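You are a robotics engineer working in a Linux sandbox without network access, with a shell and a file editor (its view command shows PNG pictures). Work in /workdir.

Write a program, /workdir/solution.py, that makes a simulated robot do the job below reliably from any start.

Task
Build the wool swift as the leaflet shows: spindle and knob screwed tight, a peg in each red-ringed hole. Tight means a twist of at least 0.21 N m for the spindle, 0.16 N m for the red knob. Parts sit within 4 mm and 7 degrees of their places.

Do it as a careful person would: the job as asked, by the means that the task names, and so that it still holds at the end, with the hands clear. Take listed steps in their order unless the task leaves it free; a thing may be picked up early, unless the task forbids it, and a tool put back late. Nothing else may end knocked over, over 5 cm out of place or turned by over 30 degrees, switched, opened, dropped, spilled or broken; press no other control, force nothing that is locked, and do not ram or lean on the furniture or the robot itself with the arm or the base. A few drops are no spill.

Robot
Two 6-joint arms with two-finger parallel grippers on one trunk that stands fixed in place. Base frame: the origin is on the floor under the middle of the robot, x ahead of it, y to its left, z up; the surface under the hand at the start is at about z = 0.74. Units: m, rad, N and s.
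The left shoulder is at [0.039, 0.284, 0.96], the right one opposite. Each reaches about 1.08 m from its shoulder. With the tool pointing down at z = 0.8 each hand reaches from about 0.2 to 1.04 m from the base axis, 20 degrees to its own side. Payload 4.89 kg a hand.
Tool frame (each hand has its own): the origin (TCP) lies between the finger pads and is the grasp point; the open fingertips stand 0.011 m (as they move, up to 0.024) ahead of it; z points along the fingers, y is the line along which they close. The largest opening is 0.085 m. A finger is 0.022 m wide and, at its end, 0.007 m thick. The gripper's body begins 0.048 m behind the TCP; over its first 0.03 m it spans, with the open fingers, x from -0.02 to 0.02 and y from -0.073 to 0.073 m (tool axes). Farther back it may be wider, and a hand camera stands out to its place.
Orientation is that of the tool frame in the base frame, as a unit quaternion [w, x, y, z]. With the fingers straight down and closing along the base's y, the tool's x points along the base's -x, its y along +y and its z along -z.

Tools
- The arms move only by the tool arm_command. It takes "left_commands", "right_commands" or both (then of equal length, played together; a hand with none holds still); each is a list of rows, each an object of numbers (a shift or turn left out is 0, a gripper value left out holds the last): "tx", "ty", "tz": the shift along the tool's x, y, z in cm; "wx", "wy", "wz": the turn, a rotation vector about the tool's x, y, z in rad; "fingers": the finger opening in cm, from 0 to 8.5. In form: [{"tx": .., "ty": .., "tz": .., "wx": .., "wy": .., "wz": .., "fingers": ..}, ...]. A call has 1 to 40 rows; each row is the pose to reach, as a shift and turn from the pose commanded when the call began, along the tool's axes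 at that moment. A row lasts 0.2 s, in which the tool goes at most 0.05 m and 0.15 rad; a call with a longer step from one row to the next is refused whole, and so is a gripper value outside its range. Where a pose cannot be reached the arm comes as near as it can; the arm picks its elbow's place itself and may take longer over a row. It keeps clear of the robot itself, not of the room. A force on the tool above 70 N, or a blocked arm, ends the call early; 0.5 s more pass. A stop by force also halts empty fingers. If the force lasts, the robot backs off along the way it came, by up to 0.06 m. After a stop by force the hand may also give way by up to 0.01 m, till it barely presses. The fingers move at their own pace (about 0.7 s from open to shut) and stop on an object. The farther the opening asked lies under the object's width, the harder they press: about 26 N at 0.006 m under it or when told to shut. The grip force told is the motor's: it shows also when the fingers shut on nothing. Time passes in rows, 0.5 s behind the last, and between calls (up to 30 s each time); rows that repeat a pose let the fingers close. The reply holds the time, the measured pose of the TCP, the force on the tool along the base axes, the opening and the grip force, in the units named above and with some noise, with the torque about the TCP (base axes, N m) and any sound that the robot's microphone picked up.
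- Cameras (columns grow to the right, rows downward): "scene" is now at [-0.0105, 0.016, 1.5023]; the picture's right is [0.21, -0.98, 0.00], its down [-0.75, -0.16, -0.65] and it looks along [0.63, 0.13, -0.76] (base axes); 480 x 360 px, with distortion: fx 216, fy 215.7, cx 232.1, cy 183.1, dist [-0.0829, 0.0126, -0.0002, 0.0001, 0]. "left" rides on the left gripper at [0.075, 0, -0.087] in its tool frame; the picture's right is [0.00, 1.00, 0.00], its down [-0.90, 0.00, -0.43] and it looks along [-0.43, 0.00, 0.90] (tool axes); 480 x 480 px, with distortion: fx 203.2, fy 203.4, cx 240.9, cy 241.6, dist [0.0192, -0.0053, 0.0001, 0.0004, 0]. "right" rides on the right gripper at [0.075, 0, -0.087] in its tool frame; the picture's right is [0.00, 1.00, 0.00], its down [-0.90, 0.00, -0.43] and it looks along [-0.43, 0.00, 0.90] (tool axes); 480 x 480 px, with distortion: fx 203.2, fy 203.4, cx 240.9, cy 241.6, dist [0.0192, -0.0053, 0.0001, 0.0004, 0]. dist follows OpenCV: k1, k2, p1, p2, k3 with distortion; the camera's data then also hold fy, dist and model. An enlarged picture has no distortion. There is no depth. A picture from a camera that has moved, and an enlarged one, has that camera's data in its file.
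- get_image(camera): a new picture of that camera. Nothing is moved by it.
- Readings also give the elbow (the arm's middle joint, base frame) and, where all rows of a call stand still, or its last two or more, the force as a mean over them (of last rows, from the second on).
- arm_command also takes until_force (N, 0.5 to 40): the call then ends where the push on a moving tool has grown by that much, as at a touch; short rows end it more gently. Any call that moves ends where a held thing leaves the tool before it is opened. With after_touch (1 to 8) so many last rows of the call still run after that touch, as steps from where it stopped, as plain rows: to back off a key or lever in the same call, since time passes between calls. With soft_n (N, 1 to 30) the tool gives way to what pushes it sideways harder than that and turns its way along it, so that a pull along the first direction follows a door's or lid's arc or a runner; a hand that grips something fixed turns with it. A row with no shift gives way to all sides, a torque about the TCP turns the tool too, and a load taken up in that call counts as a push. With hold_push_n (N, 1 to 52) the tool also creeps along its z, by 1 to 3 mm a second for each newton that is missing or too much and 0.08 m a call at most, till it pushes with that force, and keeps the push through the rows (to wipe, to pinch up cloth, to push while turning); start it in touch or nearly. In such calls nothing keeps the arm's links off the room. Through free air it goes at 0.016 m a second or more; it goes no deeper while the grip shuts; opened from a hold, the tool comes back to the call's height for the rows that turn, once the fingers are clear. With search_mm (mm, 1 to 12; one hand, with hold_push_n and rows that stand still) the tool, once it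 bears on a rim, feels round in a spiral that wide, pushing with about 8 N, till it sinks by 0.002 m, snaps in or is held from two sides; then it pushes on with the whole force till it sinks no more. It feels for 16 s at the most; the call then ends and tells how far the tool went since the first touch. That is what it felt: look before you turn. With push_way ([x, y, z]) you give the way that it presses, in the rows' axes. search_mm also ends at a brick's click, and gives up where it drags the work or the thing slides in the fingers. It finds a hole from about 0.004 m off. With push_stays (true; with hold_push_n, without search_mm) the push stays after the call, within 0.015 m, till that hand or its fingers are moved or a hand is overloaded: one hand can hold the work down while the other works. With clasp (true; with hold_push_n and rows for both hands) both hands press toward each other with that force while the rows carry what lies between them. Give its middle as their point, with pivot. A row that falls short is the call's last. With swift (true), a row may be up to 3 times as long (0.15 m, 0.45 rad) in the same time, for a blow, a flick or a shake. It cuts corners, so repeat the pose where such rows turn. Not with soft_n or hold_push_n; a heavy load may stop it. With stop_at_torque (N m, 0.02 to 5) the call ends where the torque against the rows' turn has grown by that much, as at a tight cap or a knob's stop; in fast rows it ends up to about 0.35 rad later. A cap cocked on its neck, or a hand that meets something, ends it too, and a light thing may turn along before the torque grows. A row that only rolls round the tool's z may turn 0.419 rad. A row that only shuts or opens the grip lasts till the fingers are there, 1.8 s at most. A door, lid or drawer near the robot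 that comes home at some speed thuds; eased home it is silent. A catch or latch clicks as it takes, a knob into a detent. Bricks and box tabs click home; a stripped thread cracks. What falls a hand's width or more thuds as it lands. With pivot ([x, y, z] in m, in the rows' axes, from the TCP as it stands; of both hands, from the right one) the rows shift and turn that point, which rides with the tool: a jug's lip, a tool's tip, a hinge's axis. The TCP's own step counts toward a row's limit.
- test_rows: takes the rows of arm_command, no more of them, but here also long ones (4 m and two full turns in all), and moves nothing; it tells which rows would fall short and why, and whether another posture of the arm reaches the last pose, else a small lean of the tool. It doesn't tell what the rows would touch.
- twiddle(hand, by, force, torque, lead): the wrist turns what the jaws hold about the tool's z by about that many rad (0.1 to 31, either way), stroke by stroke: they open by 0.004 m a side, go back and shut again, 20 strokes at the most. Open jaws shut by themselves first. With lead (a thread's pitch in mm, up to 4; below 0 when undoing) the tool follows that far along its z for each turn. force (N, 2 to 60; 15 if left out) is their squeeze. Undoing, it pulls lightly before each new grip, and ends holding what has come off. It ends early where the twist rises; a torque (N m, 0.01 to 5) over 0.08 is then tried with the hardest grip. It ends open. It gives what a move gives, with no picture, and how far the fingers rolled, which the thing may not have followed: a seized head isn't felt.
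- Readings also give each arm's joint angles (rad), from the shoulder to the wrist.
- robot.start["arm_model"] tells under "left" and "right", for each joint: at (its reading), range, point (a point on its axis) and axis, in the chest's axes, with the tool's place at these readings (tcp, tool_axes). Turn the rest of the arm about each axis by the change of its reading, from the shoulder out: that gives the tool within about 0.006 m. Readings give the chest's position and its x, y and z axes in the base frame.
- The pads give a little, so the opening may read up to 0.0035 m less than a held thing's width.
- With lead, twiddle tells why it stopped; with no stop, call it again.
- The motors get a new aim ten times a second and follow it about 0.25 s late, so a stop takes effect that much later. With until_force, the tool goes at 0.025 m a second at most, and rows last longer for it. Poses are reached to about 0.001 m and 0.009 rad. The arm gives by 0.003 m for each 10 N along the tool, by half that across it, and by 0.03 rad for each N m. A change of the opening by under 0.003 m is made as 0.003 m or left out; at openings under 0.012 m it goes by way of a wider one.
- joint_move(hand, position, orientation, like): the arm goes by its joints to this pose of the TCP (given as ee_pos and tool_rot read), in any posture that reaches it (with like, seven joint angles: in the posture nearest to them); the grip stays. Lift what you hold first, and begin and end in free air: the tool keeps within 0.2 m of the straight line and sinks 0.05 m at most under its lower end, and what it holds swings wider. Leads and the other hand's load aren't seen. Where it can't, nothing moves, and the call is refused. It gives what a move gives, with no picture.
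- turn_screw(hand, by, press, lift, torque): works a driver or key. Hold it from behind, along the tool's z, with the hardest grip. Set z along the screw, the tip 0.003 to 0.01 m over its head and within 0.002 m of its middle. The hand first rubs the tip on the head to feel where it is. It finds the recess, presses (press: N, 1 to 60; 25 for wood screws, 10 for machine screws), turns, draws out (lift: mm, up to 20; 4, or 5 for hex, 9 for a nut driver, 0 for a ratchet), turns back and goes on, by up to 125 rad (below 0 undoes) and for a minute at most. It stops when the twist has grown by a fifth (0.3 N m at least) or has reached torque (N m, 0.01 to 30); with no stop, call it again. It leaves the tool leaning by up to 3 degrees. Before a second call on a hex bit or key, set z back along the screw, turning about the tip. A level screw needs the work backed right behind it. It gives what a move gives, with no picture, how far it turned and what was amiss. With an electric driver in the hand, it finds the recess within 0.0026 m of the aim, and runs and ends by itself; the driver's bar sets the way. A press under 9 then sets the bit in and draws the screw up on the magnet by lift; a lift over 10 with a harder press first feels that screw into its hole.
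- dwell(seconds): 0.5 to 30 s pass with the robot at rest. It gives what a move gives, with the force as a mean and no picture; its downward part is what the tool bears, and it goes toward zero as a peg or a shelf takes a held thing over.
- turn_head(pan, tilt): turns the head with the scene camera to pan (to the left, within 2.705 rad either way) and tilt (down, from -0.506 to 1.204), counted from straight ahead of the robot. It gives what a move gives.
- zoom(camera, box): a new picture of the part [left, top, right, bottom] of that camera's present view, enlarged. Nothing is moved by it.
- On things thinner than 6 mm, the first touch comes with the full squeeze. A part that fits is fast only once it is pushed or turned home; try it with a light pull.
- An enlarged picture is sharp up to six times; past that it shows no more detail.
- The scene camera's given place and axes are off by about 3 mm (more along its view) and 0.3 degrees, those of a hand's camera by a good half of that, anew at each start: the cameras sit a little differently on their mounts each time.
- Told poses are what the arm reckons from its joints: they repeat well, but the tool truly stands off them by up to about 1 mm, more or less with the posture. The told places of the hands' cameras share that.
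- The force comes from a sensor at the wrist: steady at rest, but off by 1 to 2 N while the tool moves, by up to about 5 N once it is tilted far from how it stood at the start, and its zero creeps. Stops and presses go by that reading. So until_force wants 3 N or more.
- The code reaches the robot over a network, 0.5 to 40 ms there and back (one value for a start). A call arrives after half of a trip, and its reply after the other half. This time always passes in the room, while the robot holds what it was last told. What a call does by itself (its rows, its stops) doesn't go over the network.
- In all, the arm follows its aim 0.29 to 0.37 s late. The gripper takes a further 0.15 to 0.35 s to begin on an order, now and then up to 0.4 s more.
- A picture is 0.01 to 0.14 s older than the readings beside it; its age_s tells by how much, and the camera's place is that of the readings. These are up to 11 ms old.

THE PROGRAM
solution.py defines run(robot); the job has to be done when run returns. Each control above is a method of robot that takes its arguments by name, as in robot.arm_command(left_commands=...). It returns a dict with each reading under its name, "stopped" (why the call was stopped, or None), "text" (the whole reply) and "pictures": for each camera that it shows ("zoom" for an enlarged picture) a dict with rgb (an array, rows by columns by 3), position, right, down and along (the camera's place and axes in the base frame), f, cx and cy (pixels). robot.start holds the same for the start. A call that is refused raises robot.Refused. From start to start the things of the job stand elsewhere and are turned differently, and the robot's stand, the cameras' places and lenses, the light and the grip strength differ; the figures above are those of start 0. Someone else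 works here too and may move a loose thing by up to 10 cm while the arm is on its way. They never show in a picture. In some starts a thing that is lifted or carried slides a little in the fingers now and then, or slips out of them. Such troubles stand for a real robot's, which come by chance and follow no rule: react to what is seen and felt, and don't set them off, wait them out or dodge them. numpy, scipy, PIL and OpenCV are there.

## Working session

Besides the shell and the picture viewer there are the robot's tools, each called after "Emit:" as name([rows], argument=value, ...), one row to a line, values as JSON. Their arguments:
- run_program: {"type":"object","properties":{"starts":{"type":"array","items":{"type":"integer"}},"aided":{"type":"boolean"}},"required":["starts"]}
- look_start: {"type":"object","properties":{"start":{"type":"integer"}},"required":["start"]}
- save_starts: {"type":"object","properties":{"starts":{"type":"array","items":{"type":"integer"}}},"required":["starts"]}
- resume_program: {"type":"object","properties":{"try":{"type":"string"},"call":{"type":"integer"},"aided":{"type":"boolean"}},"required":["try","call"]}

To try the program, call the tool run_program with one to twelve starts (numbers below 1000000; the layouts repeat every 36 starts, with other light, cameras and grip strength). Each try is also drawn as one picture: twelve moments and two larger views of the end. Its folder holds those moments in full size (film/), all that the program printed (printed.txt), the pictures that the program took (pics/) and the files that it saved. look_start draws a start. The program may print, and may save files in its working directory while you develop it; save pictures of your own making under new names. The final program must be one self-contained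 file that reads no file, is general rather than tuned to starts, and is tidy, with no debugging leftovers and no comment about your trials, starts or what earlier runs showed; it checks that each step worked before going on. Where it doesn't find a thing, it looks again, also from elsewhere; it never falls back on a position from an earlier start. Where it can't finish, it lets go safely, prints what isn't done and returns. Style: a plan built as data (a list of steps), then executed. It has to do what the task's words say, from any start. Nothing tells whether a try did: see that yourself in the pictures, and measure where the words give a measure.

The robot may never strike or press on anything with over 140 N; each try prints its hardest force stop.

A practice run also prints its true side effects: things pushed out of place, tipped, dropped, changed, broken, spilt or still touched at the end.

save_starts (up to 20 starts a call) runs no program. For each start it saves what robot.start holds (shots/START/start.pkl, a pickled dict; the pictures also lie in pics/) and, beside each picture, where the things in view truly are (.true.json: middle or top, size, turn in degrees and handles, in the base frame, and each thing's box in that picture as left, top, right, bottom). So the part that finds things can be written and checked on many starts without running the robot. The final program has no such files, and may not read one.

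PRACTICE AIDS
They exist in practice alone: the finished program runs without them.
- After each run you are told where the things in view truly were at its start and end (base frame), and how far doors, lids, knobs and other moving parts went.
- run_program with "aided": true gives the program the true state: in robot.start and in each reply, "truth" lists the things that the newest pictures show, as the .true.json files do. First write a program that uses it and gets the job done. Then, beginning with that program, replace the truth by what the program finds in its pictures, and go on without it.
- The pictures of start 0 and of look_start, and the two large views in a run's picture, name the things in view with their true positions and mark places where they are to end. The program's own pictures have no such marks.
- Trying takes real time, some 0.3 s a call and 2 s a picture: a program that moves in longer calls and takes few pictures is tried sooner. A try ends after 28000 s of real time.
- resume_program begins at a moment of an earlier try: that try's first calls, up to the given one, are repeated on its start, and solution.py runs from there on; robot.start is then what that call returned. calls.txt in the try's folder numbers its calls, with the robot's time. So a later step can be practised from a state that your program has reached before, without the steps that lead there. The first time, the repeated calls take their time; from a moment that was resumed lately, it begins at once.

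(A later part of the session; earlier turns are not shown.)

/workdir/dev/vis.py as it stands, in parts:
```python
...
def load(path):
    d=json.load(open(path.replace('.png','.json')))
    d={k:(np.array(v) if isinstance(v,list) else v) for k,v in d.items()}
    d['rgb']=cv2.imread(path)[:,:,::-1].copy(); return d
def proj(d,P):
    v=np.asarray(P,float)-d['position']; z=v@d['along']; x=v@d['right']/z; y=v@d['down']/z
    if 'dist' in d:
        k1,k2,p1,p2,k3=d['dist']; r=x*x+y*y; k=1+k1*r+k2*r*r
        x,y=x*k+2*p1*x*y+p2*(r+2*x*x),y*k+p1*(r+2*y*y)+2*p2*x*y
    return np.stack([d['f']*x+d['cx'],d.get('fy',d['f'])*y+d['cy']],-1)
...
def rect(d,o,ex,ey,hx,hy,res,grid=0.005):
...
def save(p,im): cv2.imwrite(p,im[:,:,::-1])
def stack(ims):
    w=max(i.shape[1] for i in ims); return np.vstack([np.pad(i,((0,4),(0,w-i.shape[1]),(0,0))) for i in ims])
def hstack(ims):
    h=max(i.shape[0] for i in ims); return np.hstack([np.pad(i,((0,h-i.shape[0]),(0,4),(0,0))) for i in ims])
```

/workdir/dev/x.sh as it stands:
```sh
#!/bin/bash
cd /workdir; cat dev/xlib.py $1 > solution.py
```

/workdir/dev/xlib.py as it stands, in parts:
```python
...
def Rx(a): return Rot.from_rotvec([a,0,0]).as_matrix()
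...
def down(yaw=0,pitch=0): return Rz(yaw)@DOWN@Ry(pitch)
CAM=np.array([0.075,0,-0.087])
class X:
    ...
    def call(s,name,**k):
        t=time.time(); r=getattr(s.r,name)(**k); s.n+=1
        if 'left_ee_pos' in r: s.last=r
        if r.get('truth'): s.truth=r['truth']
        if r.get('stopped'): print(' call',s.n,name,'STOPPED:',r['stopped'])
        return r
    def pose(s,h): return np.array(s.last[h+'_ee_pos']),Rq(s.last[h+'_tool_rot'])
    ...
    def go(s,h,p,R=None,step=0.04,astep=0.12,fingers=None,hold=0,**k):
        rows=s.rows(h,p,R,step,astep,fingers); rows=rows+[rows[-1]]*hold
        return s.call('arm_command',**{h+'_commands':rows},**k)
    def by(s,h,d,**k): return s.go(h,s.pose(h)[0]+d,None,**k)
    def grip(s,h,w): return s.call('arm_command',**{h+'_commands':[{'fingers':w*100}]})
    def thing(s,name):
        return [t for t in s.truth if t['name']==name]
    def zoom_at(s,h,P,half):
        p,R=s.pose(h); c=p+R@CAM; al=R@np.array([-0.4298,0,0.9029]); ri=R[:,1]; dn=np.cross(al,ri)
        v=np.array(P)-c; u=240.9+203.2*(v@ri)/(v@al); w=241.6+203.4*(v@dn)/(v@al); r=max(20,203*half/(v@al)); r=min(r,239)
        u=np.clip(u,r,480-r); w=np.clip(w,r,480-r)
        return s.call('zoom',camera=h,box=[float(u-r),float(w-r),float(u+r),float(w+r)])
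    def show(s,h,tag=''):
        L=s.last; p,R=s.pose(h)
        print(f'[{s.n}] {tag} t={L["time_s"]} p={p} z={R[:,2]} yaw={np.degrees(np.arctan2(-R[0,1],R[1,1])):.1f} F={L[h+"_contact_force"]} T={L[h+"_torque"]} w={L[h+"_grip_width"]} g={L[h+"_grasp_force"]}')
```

View /workdir/dev/a.png

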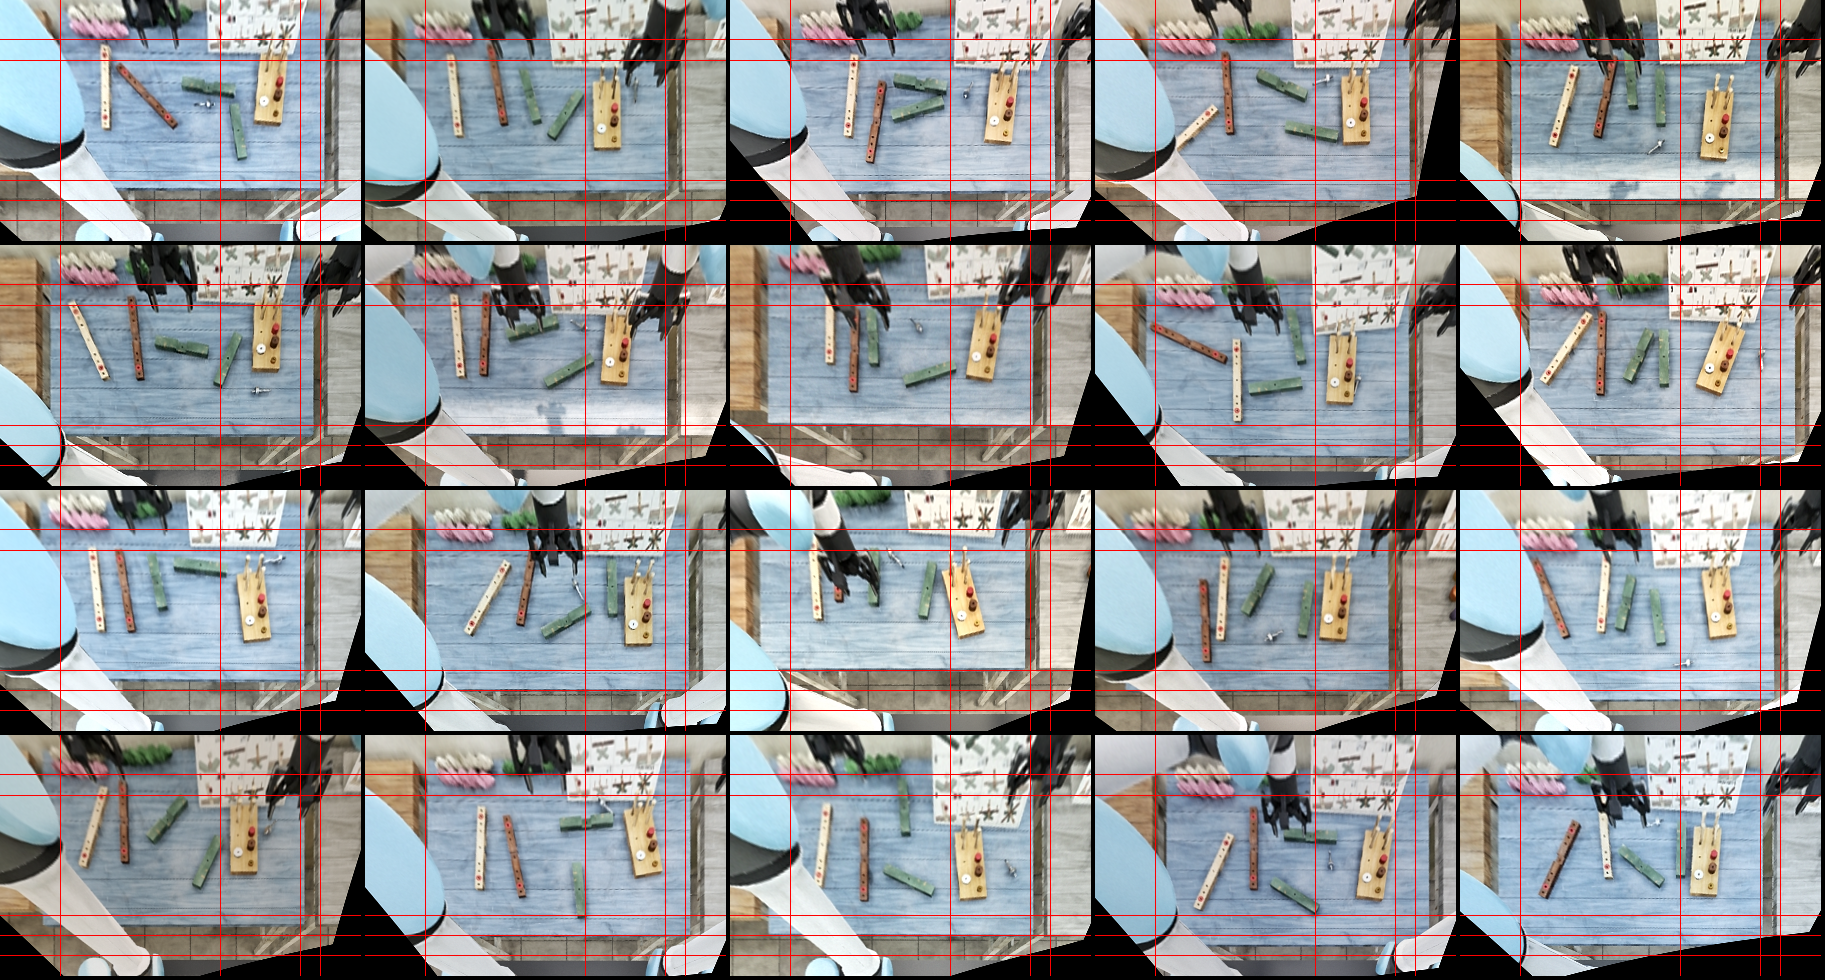

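```bash
cd /workdir; cat > dev/e4.py <<'EOF'
def run(robot):
    x=X(robot)
    T={t['name']:t for t in x.truth}
    pegs=sorted([t['centre'] for t in x.thing('peg')])
    print(pegs)
    x.go('right',[0.5,-0.5,1.05],down(0))
    x.go('right',np.array(pegs[1])*[1,1,0]+[0,0,0.92],down(0.7),fingers=0.035,hold=1)
    x.by('right',np.array([0,0,-0.92+0.849+0.002]),step=0.01)
    x.grip('right',0); x.show('right','peg')
    r=x.by('right',np.array([0,0,0.025]),step=0.005); x.show('right','lift')
    x.call('dwell',seconds=0.5);x.show('right','lift')
    x.by('right',np.array([0,0,0.12]),step=0.02)
    x.go('right',[0.6,-0.1,1.0],down(0),hold=1); x.show('right')
    P=x.pose('right')[0]+[0,0,-0.045]
    x.zoom_at('right',P,0.04)
    R=down(-np.pi/2,0.444-np.pi/2)
    x.go('left',[0.6,0.3,1.05],down(-np.pi/2))
    x.go('left',P+[0,0.2,0]-R@CAM,R,hold=2)
    x.zoom_at('left',P,0.06)
    x.go('right',np.array(pegs[1])*[1,1,0]+[0,0,1.0],down(0.7),hold=1)
    x.by('right',np.array([0,0,-0.12]),step=0.02)
    x.by('right',np.array([0,0,-0.032]),step=0.003,until_force=4); x.show('right')
    x.grip('right',0.04); x.by('right',np.array([0,0,0.1]))
    K=np.array(T['red knob']['centre'])
    x.go('right',K+[0,0,0.17],down(0),fingers=0.05,hold=1)
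    x.zoom_at('right',K,0.03)
    x.go('right',K+[0,0,0.022],down(0),hold=1); x.grip('right',0); x.show('right','knob')
    x.by('right',np.array([0,0,0.15]),step=0.02)
    x.go('right',[0.6,-0.1,0.98],down(0),hold=1); x.show('right')
    x.zoom_at('left',[0.6,-0.1,0.958],0.03)
    x.zoom_at('right',[0.6,-0.1,0.958],0.03)
    x.go('right',[0.6,-0.1,0.96],Rx(np.pi/2)@down(0),hold=1); x.show('right')
    x.zoom_at('left',[0.6,-0.07,0.96],0.03)
EOF
dev/x.sh dev/e4.py
```

```text
(no output)
```

Emit:
run_program(starts=[4], aided=true)

```text
start 4: the program ran to its end; ended at 45 s after 27 calls; force stops 0; side effects: swift knob is still touched; picture: runs/006_start4/film.png
truly, at the start (base frame, m): lower foot middle [0.877, 0.241, 0.753], turned 4.0 degrees; upper foot middle [0.79, 0.098, 0.753], turned -180.0 degrees; wooden spacer middle [0.605, -0.204, 0.775], turned -96.0 degrees; bearing ring middle [0.581, -0.139, 0.768], turned -96.0 degrees; dark arm middle [0.804, 0.368, 0.749], turned -12.0 degrees; pale arm middle [0.755, 0.572, 0.749], turned -16.0 degrees; brass collar middle [0.525, -0.196, 0.768], turned -96.0 degrees; peg middle [0.79, -0.161, 0.798], turned -96.0 degrees; peg middle [0.784, -0.22, 0.798], turned -96.0 degrees; peg middle [0.736, -0.155, 0.798], turned -96.0 degrees; peg middle [0.73, -0.215, 0.798], turned -96.0 degrees; spindle middle [0.552, 0.122, 0.753], turned 122.0 degrees; red knob middle [0.669, -0.214, 0.776], turned -96.0 degrees; parts board middle [0.653, -0.177, 0.752], turned -96.0 degrees
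truly, at the end (base frame, m): lower foot middle [0.877, 0.241, 0.753], turned 4.0 degrees; upper foot middle [0.79, 0.098, 0.753], turned -180.0 degrees; wooden spacer middle [0.605, -0.204, 0.775], turned -96.0 degrees; bearing ring middle [0.581, -0.139, 0.768], turned -96.0 degrees; dark arm middle [0.804, 0.368, 0.749], turned -12.0 degrees; pale arm middle [0.755, 0.572, 0.749], turned -16.0 degrees; brass collar middle [0.525, -0.196, 0.768], turned -96.0 degrees; peg middle [0.79, -0.161, 0.798], turned -96.0 degrees; peg middle [0.784, -0.22, 0.798], turned -96.0 degrees; peg middle [0.736, -0.155, 0.798], turned -96.0 degrees; peg middle [0.73, -0.215, 0.798], turned -96.0 degrees; spindle middle [0.552, 0.122, 0.753], turned 122.0 degrees; red knob middle [0.601, -0.079, 0.96], turned 171.0 degrees; parts board middle [0.653, -0.177, 0.752], turned -96.0 degrees
[[0.73, -0.215, 0.798], [0.736, -0.155, 0.798], [0.784, -0.22, 0.798], [0.79, -0.161, 0.798]]
[4] peg t=8.5 p=[ 0.7361 -0.155   0.8496] z=[ 0.0014 -0.0038 -1.    ] yaw=40.0 F=[0.2, 0.1, 0.3] T=[-0.02, 0.03, 0.0] w=0.0189 g=39.8
[5] lift t=10.4 p=[ 0.736  -0.1547  0.8746] z=[ 0.0014 -0.0038 -1.    ] yaw=40.0 F=[-0.3, 0.3, 0.0] T=[-0.05, -0.04, -0.03] w=0.0189 g=39.6
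[6] lift t=11.4 p=[ 0.7361 -0.1547  0.8745] z=[ 0.0014 -0.0038 -1.    ] yaw=40.0 F=[0.1, 0.3, -0.3] T=[-0.05, 0.02, -0.03] w=0.0189 g=39.5
[8]  t=15.3 p=[ 0.6002 -0.1007  1.0001] z=[-0.008 -0.002 -1.   ] yaw=0.1 F=[0.0, 0.2, -0.2] T=[-0.02, 0.01, -0.01] w=0.0189 g=39.9
[15]  t=28.9 p=[ 0.7363 -0.1547  0.8496] z=[ 0.0031  0.0033 -1.    ] yaw=40.1 F=[-0.1, 0.5, 2.5] T=[-0.07, 0.03, 0.0] w=0.0189 g=40.0
[21] knob t=37.1 p=[ 0.6681 -0.2148  0.798 ] z=[-0.002 -0.008 -1.   ] yaw=-0.3 F=[0.2, -0.1, 0.8] T=[-0.07, -0.01, 0.0] w=0.0335 g=39.8
[23]  t=41.1 p=[ 0.6001 -0.0997  0.9805] z=[-0.002  0.002 -1.   ] yaw=-0.0 F=[0.1, 0.3, -0.3] T=[-0.02, 0.01, -0.01] w=0.0335 g=39.8
[26]  t=45.0 p=[ 0.6    -0.1003  0.9599] z=[ 0.  1. -0.] yaw=90.0 F=[-1.2, -0.9, 3.3] T=[-0.54, -0.08, -0.09] w=0.0335 g=39.7
```

```bash
cd /workdir; D=$(ls -d runs/* | tail -1); cat > dev/m4.py <<EOF
import sys,glob; sys.path.insert(0,'dev')
from vis import *
fs=sorted(glob.glob('$D/pics/*zoom.png'))
d=[load(f) for f in fs]
a=rect(d[1],[0.6,-0.1,0.955],[0,0,1],[1,0,0],0.06,0.015,0.0001)
b=rect(d[3],[0.6,-0.1,0.958],[1,0,0],[0,0,-1],0.025,0.024,0.0001)
save('dev/a.png',stack([a,hstack([b,d[0]['rgb'],d[2]['rgb']]),hstack([d[4]['rgb'],d[5]['rgb']])]))
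EOF
python3 dev/m4.py
```

```text
(no output)
```

View /workdir/dev/a.png

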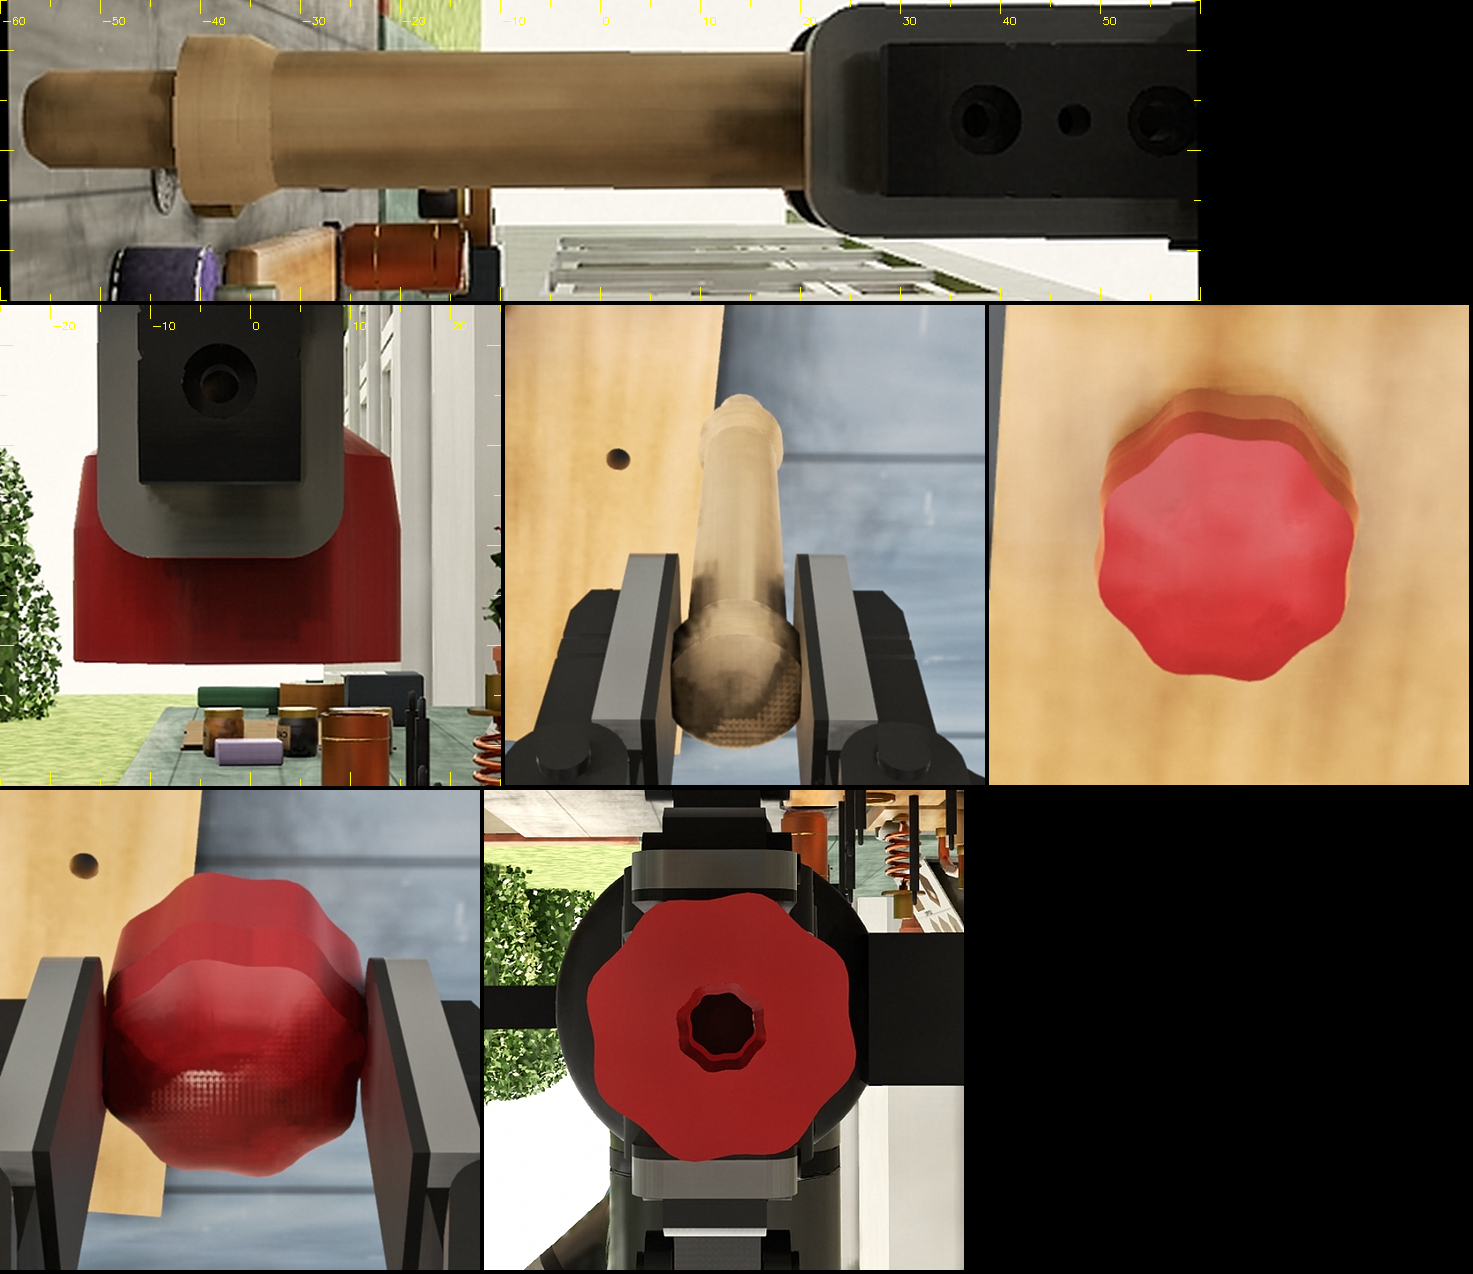

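```bash
mkdir -p /workdir/src; cd /workdir; cat > src/a_geometry.py <<'EOF'
"""Builds the wool swift of the leaflet with two arms and their hand cameras.

Every part has a small model. A survey finds the parts roughly, and before each grasp and each
fit the model's edges are matched to a close picture. The leaflet's steps are listed in PLAN.
"""
import itertools
from dataclasses import dataclass, field

import cv2
import numpy as np
from scipy.spatial.transform import Rotation

MM = 0.001
DEG = np.pi / 180
TABLE = 0.74
X, Y, Z = np.eye(3)


class Trouble(Exception):
    """A step did not go as it should."""


# ---------------------------------------------------------------- poses and solids

def frame(place=(0, 0, 0), turn=(0, 0, 0)):
    """A 4 x 4 pose from a place and a rotation vector."""
    pose = np.eye(4)
    pose[:3, :3] = cv2.Rodrigues(np.array(turn, float))[0]
    pose[:3, 3] = place
    return pose


def spin(turn):
    return frame(turn=turn)


def inverse(pose):
    back = np.eye(4)
    back[:3, :3] = pose[:3, :3].T
    back[:3, 3] = -pose[:3, :3].T @ pose[:3, 3]
    return back


def carry(pose, points):
    """Points of a frame, given in the frame that holds its pose."""
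    return np.asarray(points) @ pose[:3, :3].T + pose[:3, 3]


def raised(pose, height):
    return frame(Z * height) @ pose


def turned_about(pose, centre, turn):
    return frame(centre, turn) @ frame(-np.asarray(centre)) @ pose


def turn_of(pose):
    return Rotation.from_matrix(pose[:3, :3]).as_rotvec()


def unit(vector):
    return vector / np.maximum(np.linalg.norm(vector, axis=-1, keepdims=True), 1e-12)


def swing(start, end):
    """The shortest turn from one direction to another."""
    axis = np.cross(start, end)
    return unit(axis) * np.arctan2(np.linalg.norm(axis), np.dot(start, end))


def angle_between(first, second):
    return float(np.arctan2(np.linalg.norm(np.cross(first, second)), np.dot(first, second)))


def wrapped(angle, period=2 * np.pi):
    return (angle + period / 2) % period - period / 2


def bearing(vector):
    return float(np.arctan2(vector[1], vector[0]))


def gap(first, second):
    """The distance between the origins of two poses."""
    return float(np.linalg.norm(first[:3, 3] - second[:3, 3]))


def spread(low, high, step):
    return np.linspace(low, high, max(2, int(np.ceil(abs(high - low) / step)) + 1))


@dataclass
class Solid:
    """A box, or a cylinder along its own z, with these half sizes."""
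    pose: np.ndarray
    half: np.ndarray
    is_round: bool = False

    def moved(self, pose):
        return Solid(pose @ self.pose, self.half, self.is_round)

    def local(self, points):
        return (points - self.pose[:3, 3]) @ self.pose[:3, :3]

    def distance(self, points):
        """The signed distance of each point from the surface."""
        local = np.abs(self.local(points))
        if self.is_round:
            over = np.stack([np.hypot(local[..., 0], local[..., 1]), local[..., 2]], -1) - self.half[1:]
        else:
            over = local - self.half
        return np.linalg.norm(np.maximum(over, 0), axis=-1) + np.minimum(over.max(-1), 0)

    def hides(self, eye, points, margin):
        """Which points this solid, grown by a margin, hides from the eye."""
        start = self.local(eye)
        way = self.local(points) - start
        way[np.abs(way) < 1e-9] = 1e-9
        half = np.maximum(self.half + margin, 1e-5)
        ends = np.stack([(-half - start) / way, (half - start) / way])
        enter, leave = ends.min(0).max(-1), ends.max(0).min(-1)
        if self.is_round:
            square = (way[:, :2] ** 2).sum(-1)
            middle = -(way[:, :2] @ start[:2]) / square
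            chord = np.sqrt(np.maximum(middle ** 2 - (start[:2] @ start[:2] - half[0] ** 2) / square, 0))
            enter, leave = np.maximum(enter, middle - chord), np.minimum(leave, middle + chord)
        return np.maximum(enter, 0) < np.minimum(leave, 1)

    def skin(self, step):
        """Points spread over the surface."""
        axes = [spread(-half, half, step) for half in self.half]
        if self.is_round:
            angles = spread(0, 2 * np.pi, step / self.half[0])[1:]
            points = [(self.half[0] * np.cos(a), self.half[0] * np.sin(a), z) for a in angles for z in axes[2]]
            points += [(0, 0, -self.half[2]), (0, 0, self.half[2])]
        else:
            grid = np.stack(np.meshgrid(*axes), -1).reshape(-1, 3)
            points = grid[(np.abs(grid) > self.half - 1e-9).any(-1)]
        return carry(self.pose, points)


def block(xs, ys, zs):
    """A box from its spans in mm."""
    spans = np.array([xs, ys, zs]) * MM
    return Solid(frame(spans.mean(1)), np.abs(spans[:, 1] - spans[:, 0]) / 2)


def drum(radius, low, high):
    """A cylinder round the z axis from its measures in mm."""
    return Solid(frame(Z * (low + high) / 2 * MM), np.array([radius, radius, (high - low) / 2]) * MM, True)


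def clearance(points, solids, enough=0.05):
    """The least distance from the points to the solids, counted up to what is enough."""
    low, high = points.min(0), points.max(0)
    middle, radius = (low + high) / 2, np.linalg.norm(high - low) / 2
    least = enough
    for solid in solids:
        if np.linalg.norm(solid.pose[:3, 3] - middle) - np.linalg.norm(solid.half) - radius < least:
            least = min(least, float(solid.distance(points).min()))
    return least
EOF
cat > src/b_models.py <<'EOF'


# ---------------------------------------------------------------- the parts' and the hand's shapes

@dataclass
class Shape:
    """What a thing fills and shows. Edges are short strokes: (middle, half span) pairs."""
    solids: list
    strokes: list = field(default_factory=list)
    barrels: list = field(default_factory=list)

    def line(self, start, end, step=6):
        start, end = np.array(start, float), np.array(end, float)
        count = int(np.ceil(np.linalg.norm(end - start) / step))
        span = (end - start) / count
        self.strokes += [np.array([start + span * (i + 0.5), span / 2]) * MM for i in range(count)]

    def circle(self, radius, z, x=0, count=None, lobe=0.0):
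        count = count or int(np.clip(radius * 3, 16, 48))
        angles = np.arange(2 * count + 1) * np.pi / count
        radii = radius * (1 + lobe * np.cos(8 * angles))
        rim = np.stack([x + radii * np.cos(angles), radii * np.sin(angles), np.full_like(angles, z)], -1) * MM
        self.strokes += [np.array([rim[i], (rim[i + 1] - rim[i - 1]) / 2]) for i in range(1, 2 * count, 2)]

    def edges(self, eye):
        """All strokes, with the outlines of the round sections as seen from the eye."""
        outline = Shape([])
        for radius, low, high in self.barrels:
            opening = np.arccos(min(1.0, radius * MM / max(np.hypot(*eye[:2]), 1e-6)))
            for angle in bearing(eye) + np.array([opening, -opening]):
                x, y = radius * np.cos(angle), radius * np.sin(angle)
                outline.line((x, y, low), (x, y, high), step=2.5)
        return np.array(self.strokes + outline.strokes)

    def skin(self, step=6 * MM):
        return np.vstack([solid.skin(step) for solid in self.solids])


def bar_shape(length, width, height, notch_up, peg_holes=()):
    """A bar with a half-lap notch and a bore in its middle. The origin is the bar's middle."""
    x, y, z, notch = length / 2, width / 2, height / 2, width / 2 + 0.3
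    shape = Shape([block((notch, x), (-y, y), (-z, z)), block((-x, -notch), (-y, y), (-z, z)),
                   block((-notch - 1, notch + 1), (-y, y), (-z, 0) if notch_up else (0, z))])
    open_z = z if notch_up else -z
    for side in (1, -1):
        shape.line((-x, side * y, -open_z), (x, side * y, -open_z))
        shape.line((-notch, side * y, 0), (notch, side * y, 0))
        shape.line((side * (notch + 0.3), -y, open_z * 0.9), (side * (notch + 0.3), y, open_z * 0.9), step=4)
        for level in (z, -z):
            shape.line((side * x, -y, level), (side * x, y, level), step=3)
        for end in (1, -1):
            shape.line((end * (notch + 2), side * y, open_z), (end * x, side * y, open_z))
        for along in peg_holes:
            shape.circle(5.4, z, side * along, count=12)
            if along == RED_RING:
                shape.circle(13.0, z, side * along)
    shape.circle(4.25, 0 if notch_up else z, count=20)
    return shape


def ring_shape(radius, height):
    shape = Shape([drum(radius, -height / 2, height / 2)], barrels=[(radius, -height / 2, height / 2)])
    shape.circle(radius, height / 2)
    shape.circle(radius, -height / 2)
    shape.circle(5.6, height / 2)
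    return shape


def spindle_shape():
    """The origin is the middle of the thumb wheel; z runs along the long shaft."""
    shape = Shape([drum(3.7, -28, -6), drum(16, -6.3, 6.3), drum(4, 6, 77.3)],
                  barrels=[(3.6, -26, -8), (16, -6, 6), (4, 8, 67), (3.6, 68, 76)])
    for radius, z in ((15.7, 6.6), (15.7, -6.6), (3.4, 77.6), (3.2, -27.6)):
        shape.circle(radius, z)
    return shape


def knob_shape():
    shape = Shape([drum(15.4, -12.5, 1), drum(14.4, 1, 8.5), drum(7, 8.5, 12.5)])
    for radius, z in ((16.4, -12.5), (16.4, 1), (15.3, 8.5)):
        shape.circle(radius, z, count=64, lobe=0.036)
    return shape


def peg_shape():
    """The origin is the middle of the shoulder that rests on the arm; the head is up."""
    shape = Shape([drum(5, -15, 0), drum(8.5, 0, 5), drum(7, 5, 73), drum(9.5, 73, 80), drum(5, 80, 85)],
                  barrels=[(5, -14, -1), (8.5, 0, 5), (7, 11, 66), (9.5, 73, 80)])
    for radius, z in ((8.5, 0), (9.5, 80), (5, -14.5)):
        shape.circle(radius, z)
    return shape


def board_shape():
    shape = Shape([block((-65, 65), (-160, 160), (-12, 12))])
    corners = [(65, 160), (-65, 160), (-65, -160), (65, -160)]
    for z in (12, -12):
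        for start, end in zip(corners, corners[1:] + corners[:1]):
            shape.line((*start, z), (*end, z))
    return shape


def tip_reach(opening):
    """How far the fingertips stand ahead of the TCP."""
    return float(np.interp(opening / MM, (20, 36, 45, 60, 70, 85), (24, 22.9, 21.7, 18.8, 16, 10.8))) * MM


def hand_solids(opening):
    """The gripper, its camera and the wrist in the tool frame."""
    half, tip = opening / MM / 2, tip_reach(opening) / MM
    solids = [block((-17, 17), (-17, 17), (-60, -48)), block((-17, 17), (-40, 40), (-100, -60)),
              block((-53, -30), (-16, 16), (-120, -80)), drum(40, -142, -95), drum(45, -290, -142)]
    for side in (1, -1):
        solids += [block((-11, 11), (side * half, side * (half + 7)), (tip - 7, tip)),
                   block((-11, 11), (side * half, side * (half + 13.5)), (tip - 38, tip - 6.5)),
                   block((-15, 15), (side * (half + 1), side * (half + 32)), (tip - 56, tip - 38))]
        links = [((half + 7, tip - 43), (12.7, -76), 19.5), ((half + 26, tip - 50), (63, -62 - half * 0.66), 17.5)]
        for start, end, width in links:
            start, end = (np.array([0, side * y, z]) * MM for y, z in (start, end))
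            solids.append(Solid(frame((start + end) / 2, swing(Z, unit(start - end))),
                                np.array([width * MM, 6 * MM, np.linalg.norm(end - start) / 2 + 5 * MM])))
    return solids


CAMERA_BODY = block((66, 102), (-22, 22), (-116, -78))
RED_RING = 150
PEG_HOLES = (80, 115, RED_RING, 180)
EOF
cat > src/c_vision.py <<'EOF'


# ---------------------------------------------------------------- pictures and edge matching

class Picture:
    """One picture with its camera's corrected pose and the solids of the hand that took it."""

    def __init__(self, data, correction, hand):
        self.told = frame(data["position"])
        self.told[:3, :3] = np.stack([data["right"], data["down"], data["along"]], -1)
        self.pose = self.told @ correction
        self.focal = float(data["f"])
        self.centre = np.array([data["cx"], data["cy"]], float)
        self.rgb = cv2.GaussianBlur(np.asarray(data["rgb"], np.float32) / 255, (0, 0), 0.8)
        self.hand = hand

    @property
    def eye(self):
        return self.pose[:3, 3]

    def pixels(self, points):
        local = carry(inverse(self.pose), points)
        return self.focal * local[..., :2] / np.maximum(local[..., 2:], 1e-3) + self.centre

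    def colours(self, pixels):
        maps = pixels.reshape(len(pixels), -1, 2).astype(np.float32)
        found = cv2.remap(self.rgb, maps, None, cv2.INTER_LINEAR, borderMode=cv2.BORDER_REPLICATE)
        return found.reshape(*pixels.shape[:-1], 3)

    def shows(self, points, own=(), others=()):
        """Which points lie in the picture, hidden neither by their own thing nor by anything else."""
        pixels = self.pixels(points)
        shown = ((pixels > 3) & (pixels < np.array(self.rgb.shape[1::-1]) - 4)).all(-1)
        for solids, margin in ((own, -0.25 * MM), (others, 0.8 * MM), (self.hand, 1.5 * MM)):
            for solid in solids:
                shown[shown] &= ~solid.hides(self.eye, points[shown], margin)
        return shown


class EdgeProfiles:
    """How strongly a picture changes across each visible stroke of a model, near where it is expected."""

    def __init__(self, picture, bodies, others, reach):
        own = [solid.moved(pose) for shape, pose in bodies for solid in shape.solids]
        points, spans = [], []
        for shape, pose in bodies:
            strokes = shape.edges(carry(inverse(pose), picture.eye))
            points.append(carry(pose, strokes[:, 0]))
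            spans.append(strokes[:, 1] @ pose[:3, :3].T)
        points, spans = np.vstack(points), np.vstack(spans)
        shown = picture.shows(points, own, others)
        self.picture, self.points = picture, points[shown]
        self.pixels = picture.pixels(self.points)
        along = picture.pixels(self.points + spans[shown]) - self.pixels
        self.normals = unit(along)[:, ::-1] * (1, -1)
        self.scale = picture.focal / np.linalg.norm(self.points - picture.eye, axis=-1)
        self.half = int(min(reach * self.scale.max(initial=0), 150)) + 4
        self.strength = np.zeros((len(self.points), 2 * self.half + 1), np.float32)
        if len(self.points):
            across = np.arange(-self.half - 1, self.half + 2)[None, :, None, None] * self.normals[:, None, None]
            taps = np.linspace(-0.8, 0.8, 5)[None, None, :, None] * along[:, None, None]
            colour = picture.colours(self.pixels[:, None, None] + across + taps).mean(2)
            self.strength = np.linalg.norm(colour[:, 2:] - colour[:, :-2], axis=-1) / 2

    def shifts(self, twists, centre):
        """Pixels by which each stroke moves along its normal, for each small motion about a centre."""
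        moves = twists[:, None, :3] + np.cross(twists[:, None, 3:], self.points - centre)
        moved = self.picture.pixels(self.points + moves * 0.01)
        return ((moved - self.pixels) * self.normals).sum(-1).T / 0.01

    def votes(self, shifts, slack):
        """For each column of shifts, the summed edge evidence within some slack of the shifted strokes."""
        evidence = self.strength / (self.strength + 0.03)
        width = 2 * int(round(slack * np.median(self.scale))) + 1
        evidence = cv2.blur(cv2.dilate(evidence, np.ones((1, width), np.uint8)), (width, 1))
        columns = np.clip(np.rint(shifts).astype(int) + self.half, 0, 2 * self.half)
        return np.take_along_axis(evidence, columns, 1).sum(0)

    def nearest(self, slack):
        """The offset in pixels of the best edge near each stroke, and the trust in it."""
        strength = self.strength
        offsets = np.arange(1 - self.half, self.half)
        left, middle, right = strength[:, :-2], strength[:, 1:-1], strength[:, 2:]
        width = np.maximum(slack * self.scale, 1.2)[:, None]
        merit = (middle >= left) * (middle > right) * middle / (middle + 0.02) * np.exp(-0.5 * (offsets / width) ** 2)
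        rows, best = np.arange(len(merit)), merit.argmax(1)
        left, middle, right = left[rows, best], middle[rows, best], right[rows, best]
        fraction = np.clip((right - left) / np.maximum(2 * (2 * middle - left - right), 1e-6), -0.5, 0.5)
        return offsets[best] + fraction, merit[rows, best]


def twists_of(axes, shift=(0, 0, 0), turn=(0, 0, 0)):
    """Motions along and about the axes of a pose, by these mm and degrees; those of size zero are left out."""
    rows = [np.r_[axis * size * MM, 0, 0, 0] for axis, size in zip(axes[:3, :3].T, shift) if size]
    rows += [np.r_[0, 0, 0, axis * size * DEG] for axis, size in zip(axes[:3, :3].T, turn) if size]
    return np.array(rows).reshape(-1, 6)


def motion(twist, centre):
    return frame(centre + twist[:3], twist[3:]) @ frame(-centre)


@dataclass
class Match:
    """The motion that brings a model onto the picture's edges, and the share of strokes that found one."""
    motion: np.ndarray
    support: float
    strokes: int


def match(pictures, bodies, others, centre, wide, fine):
    """Fits rigidly joined bodies: a search over the wide motions, then least squares over all motions."""
    size = max(np.linalg.norm(carry(pose, np.array(shape.strokes)[:, 0]) - centre, axis=-1).max()
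               for shape, pose in bodies)
    travels = np.linalg.norm(wide[:, :3], axis=-1) + size * np.linalg.norm(wide[:, 3:], axis=-1)

    def profiles(moved, reach):
        placed = [(shape, moved @ pose) for shape, pose in bodies]
        found = [EdgeProfiles(picture, placed, others, reach) for picture in pictures]
        return [each for each in found if len(each.points)]

    moved = np.eye(4)
    for share in (1.0, 0.22):
        slack = max(share * travels.max() / 20, 0.15 * MM)
        steps = [spread(-share, share, 2 * slack / travel) for travel in travels]
        grid = np.stack(np.meshgrid(*steps), -1).reshape(-1, len(wide))
        views = profiles(moved, share * travels.sum())
        if not views:
            return Match(np.eye(4), 0.0, 0)
        votes = sum(view.votes(view.shifts(wide, carry(moved, centre)) @ grid.T, slack) for view in views)
        best = grid[np.argmax(votes * (1 - 0.01 * (grid ** 2).sum(-1)))]
        moved = motion(best @ wide, carry(moved, centre)) @ moved

    twists = np.vstack([wide, fine])
    total = np.zeros(len(twists))
    for slack in (0.9, 0.6, 0.4, 0.3, 0.3):
        views = profiles(moved, 3 * slack * MM)
        if not views:
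            return Match(np.eye(4), 0.0, 0)
        shifts = np.vstack([view.shifts(twists, carry(moved, centre)) for view in views])
        offsets, trust = np.hstack([view.nearest(slack * MM) for view in views])
        weighted = shifts.T * trust / 1.5 ** 2
        step = np.linalg.solve(weighted @ shifts + np.eye(len(twists)), weighted @ offsets - total)
        total += step
        moved = motion(step @ twists, carry(moved, centre)) @ moved
    return Match(moved, float(np.mean(trust > 0.25)), len(trust))


def mount_correction(pictures, shape, pose, others):
    """How the camera truly sits, from pictures of one resting part taken with the hand turned differently."""
    mount_sizes, part_twists = ((2.5, 2.5, 2.5), (0.25, 0.25, 0.25)), twists_of(np.eye(4), (9, 9, 0.3), (0, 0, 3))
    lying = twists_of(np.eye(4), (7, 7, 0), (0, 0, 2))
    centre = pose[:3, 3]
    rows, offsets, trusts, correction = [], [], [], inverse(pictures[0].told) @ pictures[0].pose
    for picture in pictures:
        found = match([picture], [(shape, pose)], others, centre, lying, twists_of(np.eye(4), (0, 0, 3), (0.3, 0.3, 0)))
        if found.support < 0.5:
            continue
        view = EdgeProfiles(picture, [(shape, found.motion @ pose)], others, MM)
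        offset, trust = view.nearest(0.3 * MM)
        expected = picture.pixels(carry(inverse(found.motion), view.points))
        offsets.append(offset + ((view.pixels - expected) * view.normals).sum(-1))
        trusts.append(trust)
        rows.append(np.hstack([-view.shifts(twists_of(picture.pose, *mount_sizes), picture.eye),
                               view.shifts(part_twists, centre)]))
    if len(rows) < 3:
        raise Trouble("too few good pictures to check the camera's mount")
    shifts, offsets = np.vstack(rows), np.hstack(offsets)
    weighted = shifts.T * np.hstack(trusts) / 3.0 ** 2
    step = np.linalg.solve(weighted @ shifts + np.eye(shifts.shape[1]), weighted @ offsets)
    return correction @ motion(step[:6] @ twists_of(np.eye(4), *mount_sizes), np.zeros(3))
EOF
cat > src/e_arm.py <<'EOF'


# ---------------------------------------------------------------- one arm

DOWN = spin(Y * np.pi)
ROW_KEYS = ("tx", "ty", "tz", "wx", "wy", "wz")


def pointing(place, yaw=0.0, lean=(0, 0, 0)):
    """A tool pose: fingers down, turned by yaw about the vertical, then leant by a rotation vector."""
    return frame(place, lean) @ spin(Z * yaw) @ DOWN


@dataclass
class Posture:
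    """The arm's joints from the wrist to the elbow, its heading, its wrist's roll and the reach to spare."""
    joints: np.ndarray
    heading: float
    roll: float
    spare: float


class Arm:
    """Moves one hand, and takes pictures with its camera."""

    def __init__(self, link, side):
        self.link, self.side = link, side
        model = link.state["arm_model"][side]
        points = np.array(model["point"]) + link.state["chest position"]
        across = np.array(model["axis"][1])
        self.base = points[0]
        self.offset = (points[5] - self.base) @ across
        self.upper, self.fore = (np.linalg.norm(np.cross(points[b] - points[a], across)) for a, b in ((1, 3), (3, 4)))
        self.wrist = np.linalg.norm(points[6, :2] - points[5, :2])
        self.length = points[5, 2] - self.pose[2, 3]
        self.roll_limit = model["range"][6][1] - 0.08
        self.outward = np.sign(self.base[1])
        first = link.state["pictures"][side]
        self.lens = np.array([first["f"], first["cx"], first["cy"], *first["rgb"].shape[1::-1]], float)
        self.mount = inverse(self.pose) @ Picture(first, np.eye(4), []).told
        self.correction = np.eye(4)
        self.held = None
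        self.grasp = None

    def reading(self, name):
        return self.link.state[f"{self.side}_{name}"]

    @property
    def pose(self):
        w, x, y, z = self.reading("tool_rot")
        return frame(self.reading("ee_pos"), Rotation.from_quat([x, y, z, w]).as_rotvec())

    @property
    def opening(self):
        return float(self.reading("grip_width"))

    def posture(self, pose):
        """The elbow-up posture that reaches a tool pose, or None."""
        fingers = pose[:3, 2]
        last = pose[:3, 3] - self.length * fingers
        span = np.linalg.norm((last - self.base)[:2])
        if span < 0.3:
            return None
        heading = bearing(last - self.base) - np.arcsin(self.offset / span)
        ahead = np.array([np.cos(heading), np.sin(heading), 0])
        across = np.cross(Z, ahead)
        link = unit(np.cross(fingers, across))
        middle = last - self.wrist * link
        first = middle - self.offset * across
        reach = np.linalg.norm(first - self.base)
        spare = self.upper + self.fore - reach
        roll = float(np.arctan2(np.cross(pose[:3, 0], -link) @ fingers, -link @ pose[:3, 0]))
        if spare < 2 * MM or reach < 0.2 or abs(roll) > self.roll_limit or abs(fingers @ across) > 0.9:
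            return None
        lift = np.arccos((self.upper ** 2 + reach ** 2 - self.fore ** 2) / (2 * self.upper * reach))
        elbow = self.base + self.upper * carry(spin(-across * lift), (first - self.base) / reach)
        return Posture(np.array([last, middle, first, elbow]), heading, roll, spare)

    def between(self, start, end, shares):
        """Poses on the straight way, with the wrist rolling the way round that its joint allows."""
        def parts(pose):
            lean = swing(-Z, pose[:3, 2])
            yaw = bearing(-(spin(-lean) @ pose)[:3, 0])
            posture = self.posture(pose)
            near = posture.heading + posture.roll if posture else bearing(pose[:3, 3] - self.base)
            return np.r_[pose[:3, 3], lean, near + wrapped(yaw - near)]
        first, second = parts(start), parts(end)
        if callable(shares):
            change = second - first
            shares = shares(np.linalg.norm(change[:3]), np.linalg.norm(change[3:6]) + abs(change[6]))
        mixes = [first + share * (second - first) for share in shares]
        return [pointing(mix[:3], mix[6], mix[3:6]) for mix in mixes]

    def leg(self, start, end, step):
        def shares(distance, angle):
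            count = int(np.ceil(max(distance / step, angle / 0.13, 1)))
            return np.arange(1, count + 1) / count
        return self.between(start, end, shares)

    def play(self, poses, fingers=None, **options):
        """Sends poses as rows, in as many calls as they need. Tells why the arm was stopped, if it was."""
        base = self.pose
        while poses:
            rows = []
            for pose in poses[:40]:
                change = inverse(base) @ pose
                turn = turn_of(change)
                if np.linalg.norm(turn) > 2.9:
                    break
                rows.append(dict(zip(ROW_KEYS, np.r_[change[:3, 3] * 100, turn].tolist())))
                if fingers is not None:
                    rows[-1]["fingers"] = 100 * min(fingers, 85 * MM)
            stopped = self.link.call("arm_command", **{f"{self.side}_commands": rows}, **options)["stopped"]
            if stopped:
                return stopped
            base, poses = poses[len(rows) - 1], poses[len(rows):]
        return None

    def move(self, *waypoints, fingers=None, step=0.04):
        """Goes through the waypoints in free air. Short last rows make the arm end where it was sent."""
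        end = waypoints[-1]
        before = waypoints[-2] if len(waypoints) > 1 else self.pose
        back = before[:3, 3] - end[:3, 3]
        back = unit(back) if np.linalg.norm(back) > 6 * MM else Z
        near = frame(back * 6 * MM) @ end
        poses = []
        for start, goal in itertools.pairwise([self.pose, *waypoints[:-1], near]):
            poses += self.leg(start, goal, step)
        stopped = self.play(poses + [frame(back * 3 * MM) @ end, end, end], fingers)
        if stopped:
            raise Trouble(f"the {self.side} arm was stopped on its way: {stopped}")
        if gap(self.pose, end) > 0.02:
            raise Trouble(f"the {self.side} arm fell short of its goal")

    def feel(self, *waypoints, force=4.0, step=2.5 * MM):
        """Goes slowly through the waypoints until something is touched. Tells whether it was."""
        poses = []
        for start, goal in itertools.pairwise([self.pose, *waypoints]):
            poses += self.leg(start, goal, step)
        return bool(self.play(poses, until_force=force))

    def fingers(self, opening):
        self.play([self.pose], fingers=opening)

    def solids(self):
        return [solid.moved(self.pose) for solid in hand_solids(self.opening)]

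    def zoom(self, box):
        data = self.link.call("zoom", camera=self.side, box=[float(edge) for edge in box])["pictures"]["zoom"]
        return Picture(data, self.correction, self.solids())

    def picture_of(self, points):
        """An enlarged picture of the square part of the view that holds these points."""
        local = carry(inverse(self.pose @ self.mount), points)
        size = self.lens[3:]
        pixels = np.clip(self.lens[0] * local[:, :2] / np.maximum(local[:, 2:], 0.02) + self.lens[1:3], 0, size)
        low, high = pixels.min(0), pixels.max(0)
        half = np.clip((high - low).max() / 2, size.min() / 12, size.min() / 2 - 8)
        middle = np.clip((low + high) / 2, half, size - half)
        return self.zoom([*(middle - half), *(middle + half)])


class Link:
    """The robot's controls, with the newest readings."""

    def __init__(self, robot):
        self.robot = robot
        self.state = dict(robot.start)

    def call(self, control, **arguments):
        try:
            reply = getattr(self.robot, control)(**arguments)
        except self.robot.Refused as refusal:
            raise Trouble(f"{control} was refused: {refusal}") from refusal
        self.state.update(reply)
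        return reply
EOF
cat > dev/e5.py <<'EOF'
import pickle
def run(robot):
    link=Link(robot); arms=[Arm(link,s) for s in('left','right')]
    out=[]
    for arm,y in zip(arms,(0.5,-0.15)):
        for x,lean in((0.5,0),(0.8,-10*DEG)):
            goal=pointing((x,y,1.06),0,Y*lean)
            arm.move(goal)
            e=inverse(goal)@arm.pose
            p=arm.posture(arm.pose)
            print(arm.side,np.round(e[:3,3]*1000,1),np.round(turn_of(e)*1000,1),np.round(p.joints[3],3),arm.reading('elbow'),round(p.roll,3),arm.reading('joint angles')[-1])
            for box in([0,25,245,270],[235,25,480,270]):
                r=link.call('zoom',camera=arm.side,box=box)
                out.append((arm.side,r['pictures']['zoom'],arm.pose,arm.opening))
        arm.move(pointing((0.4,0.65*arm.outward,1.06)))
    pickle.dump(out,open('survey.pkl','wb'))
EOF
cat src/a_*.py src/b_*.py src/c_*.py src/e_*.py dev/e5.py > solution.py
```

```text
(no output)
```

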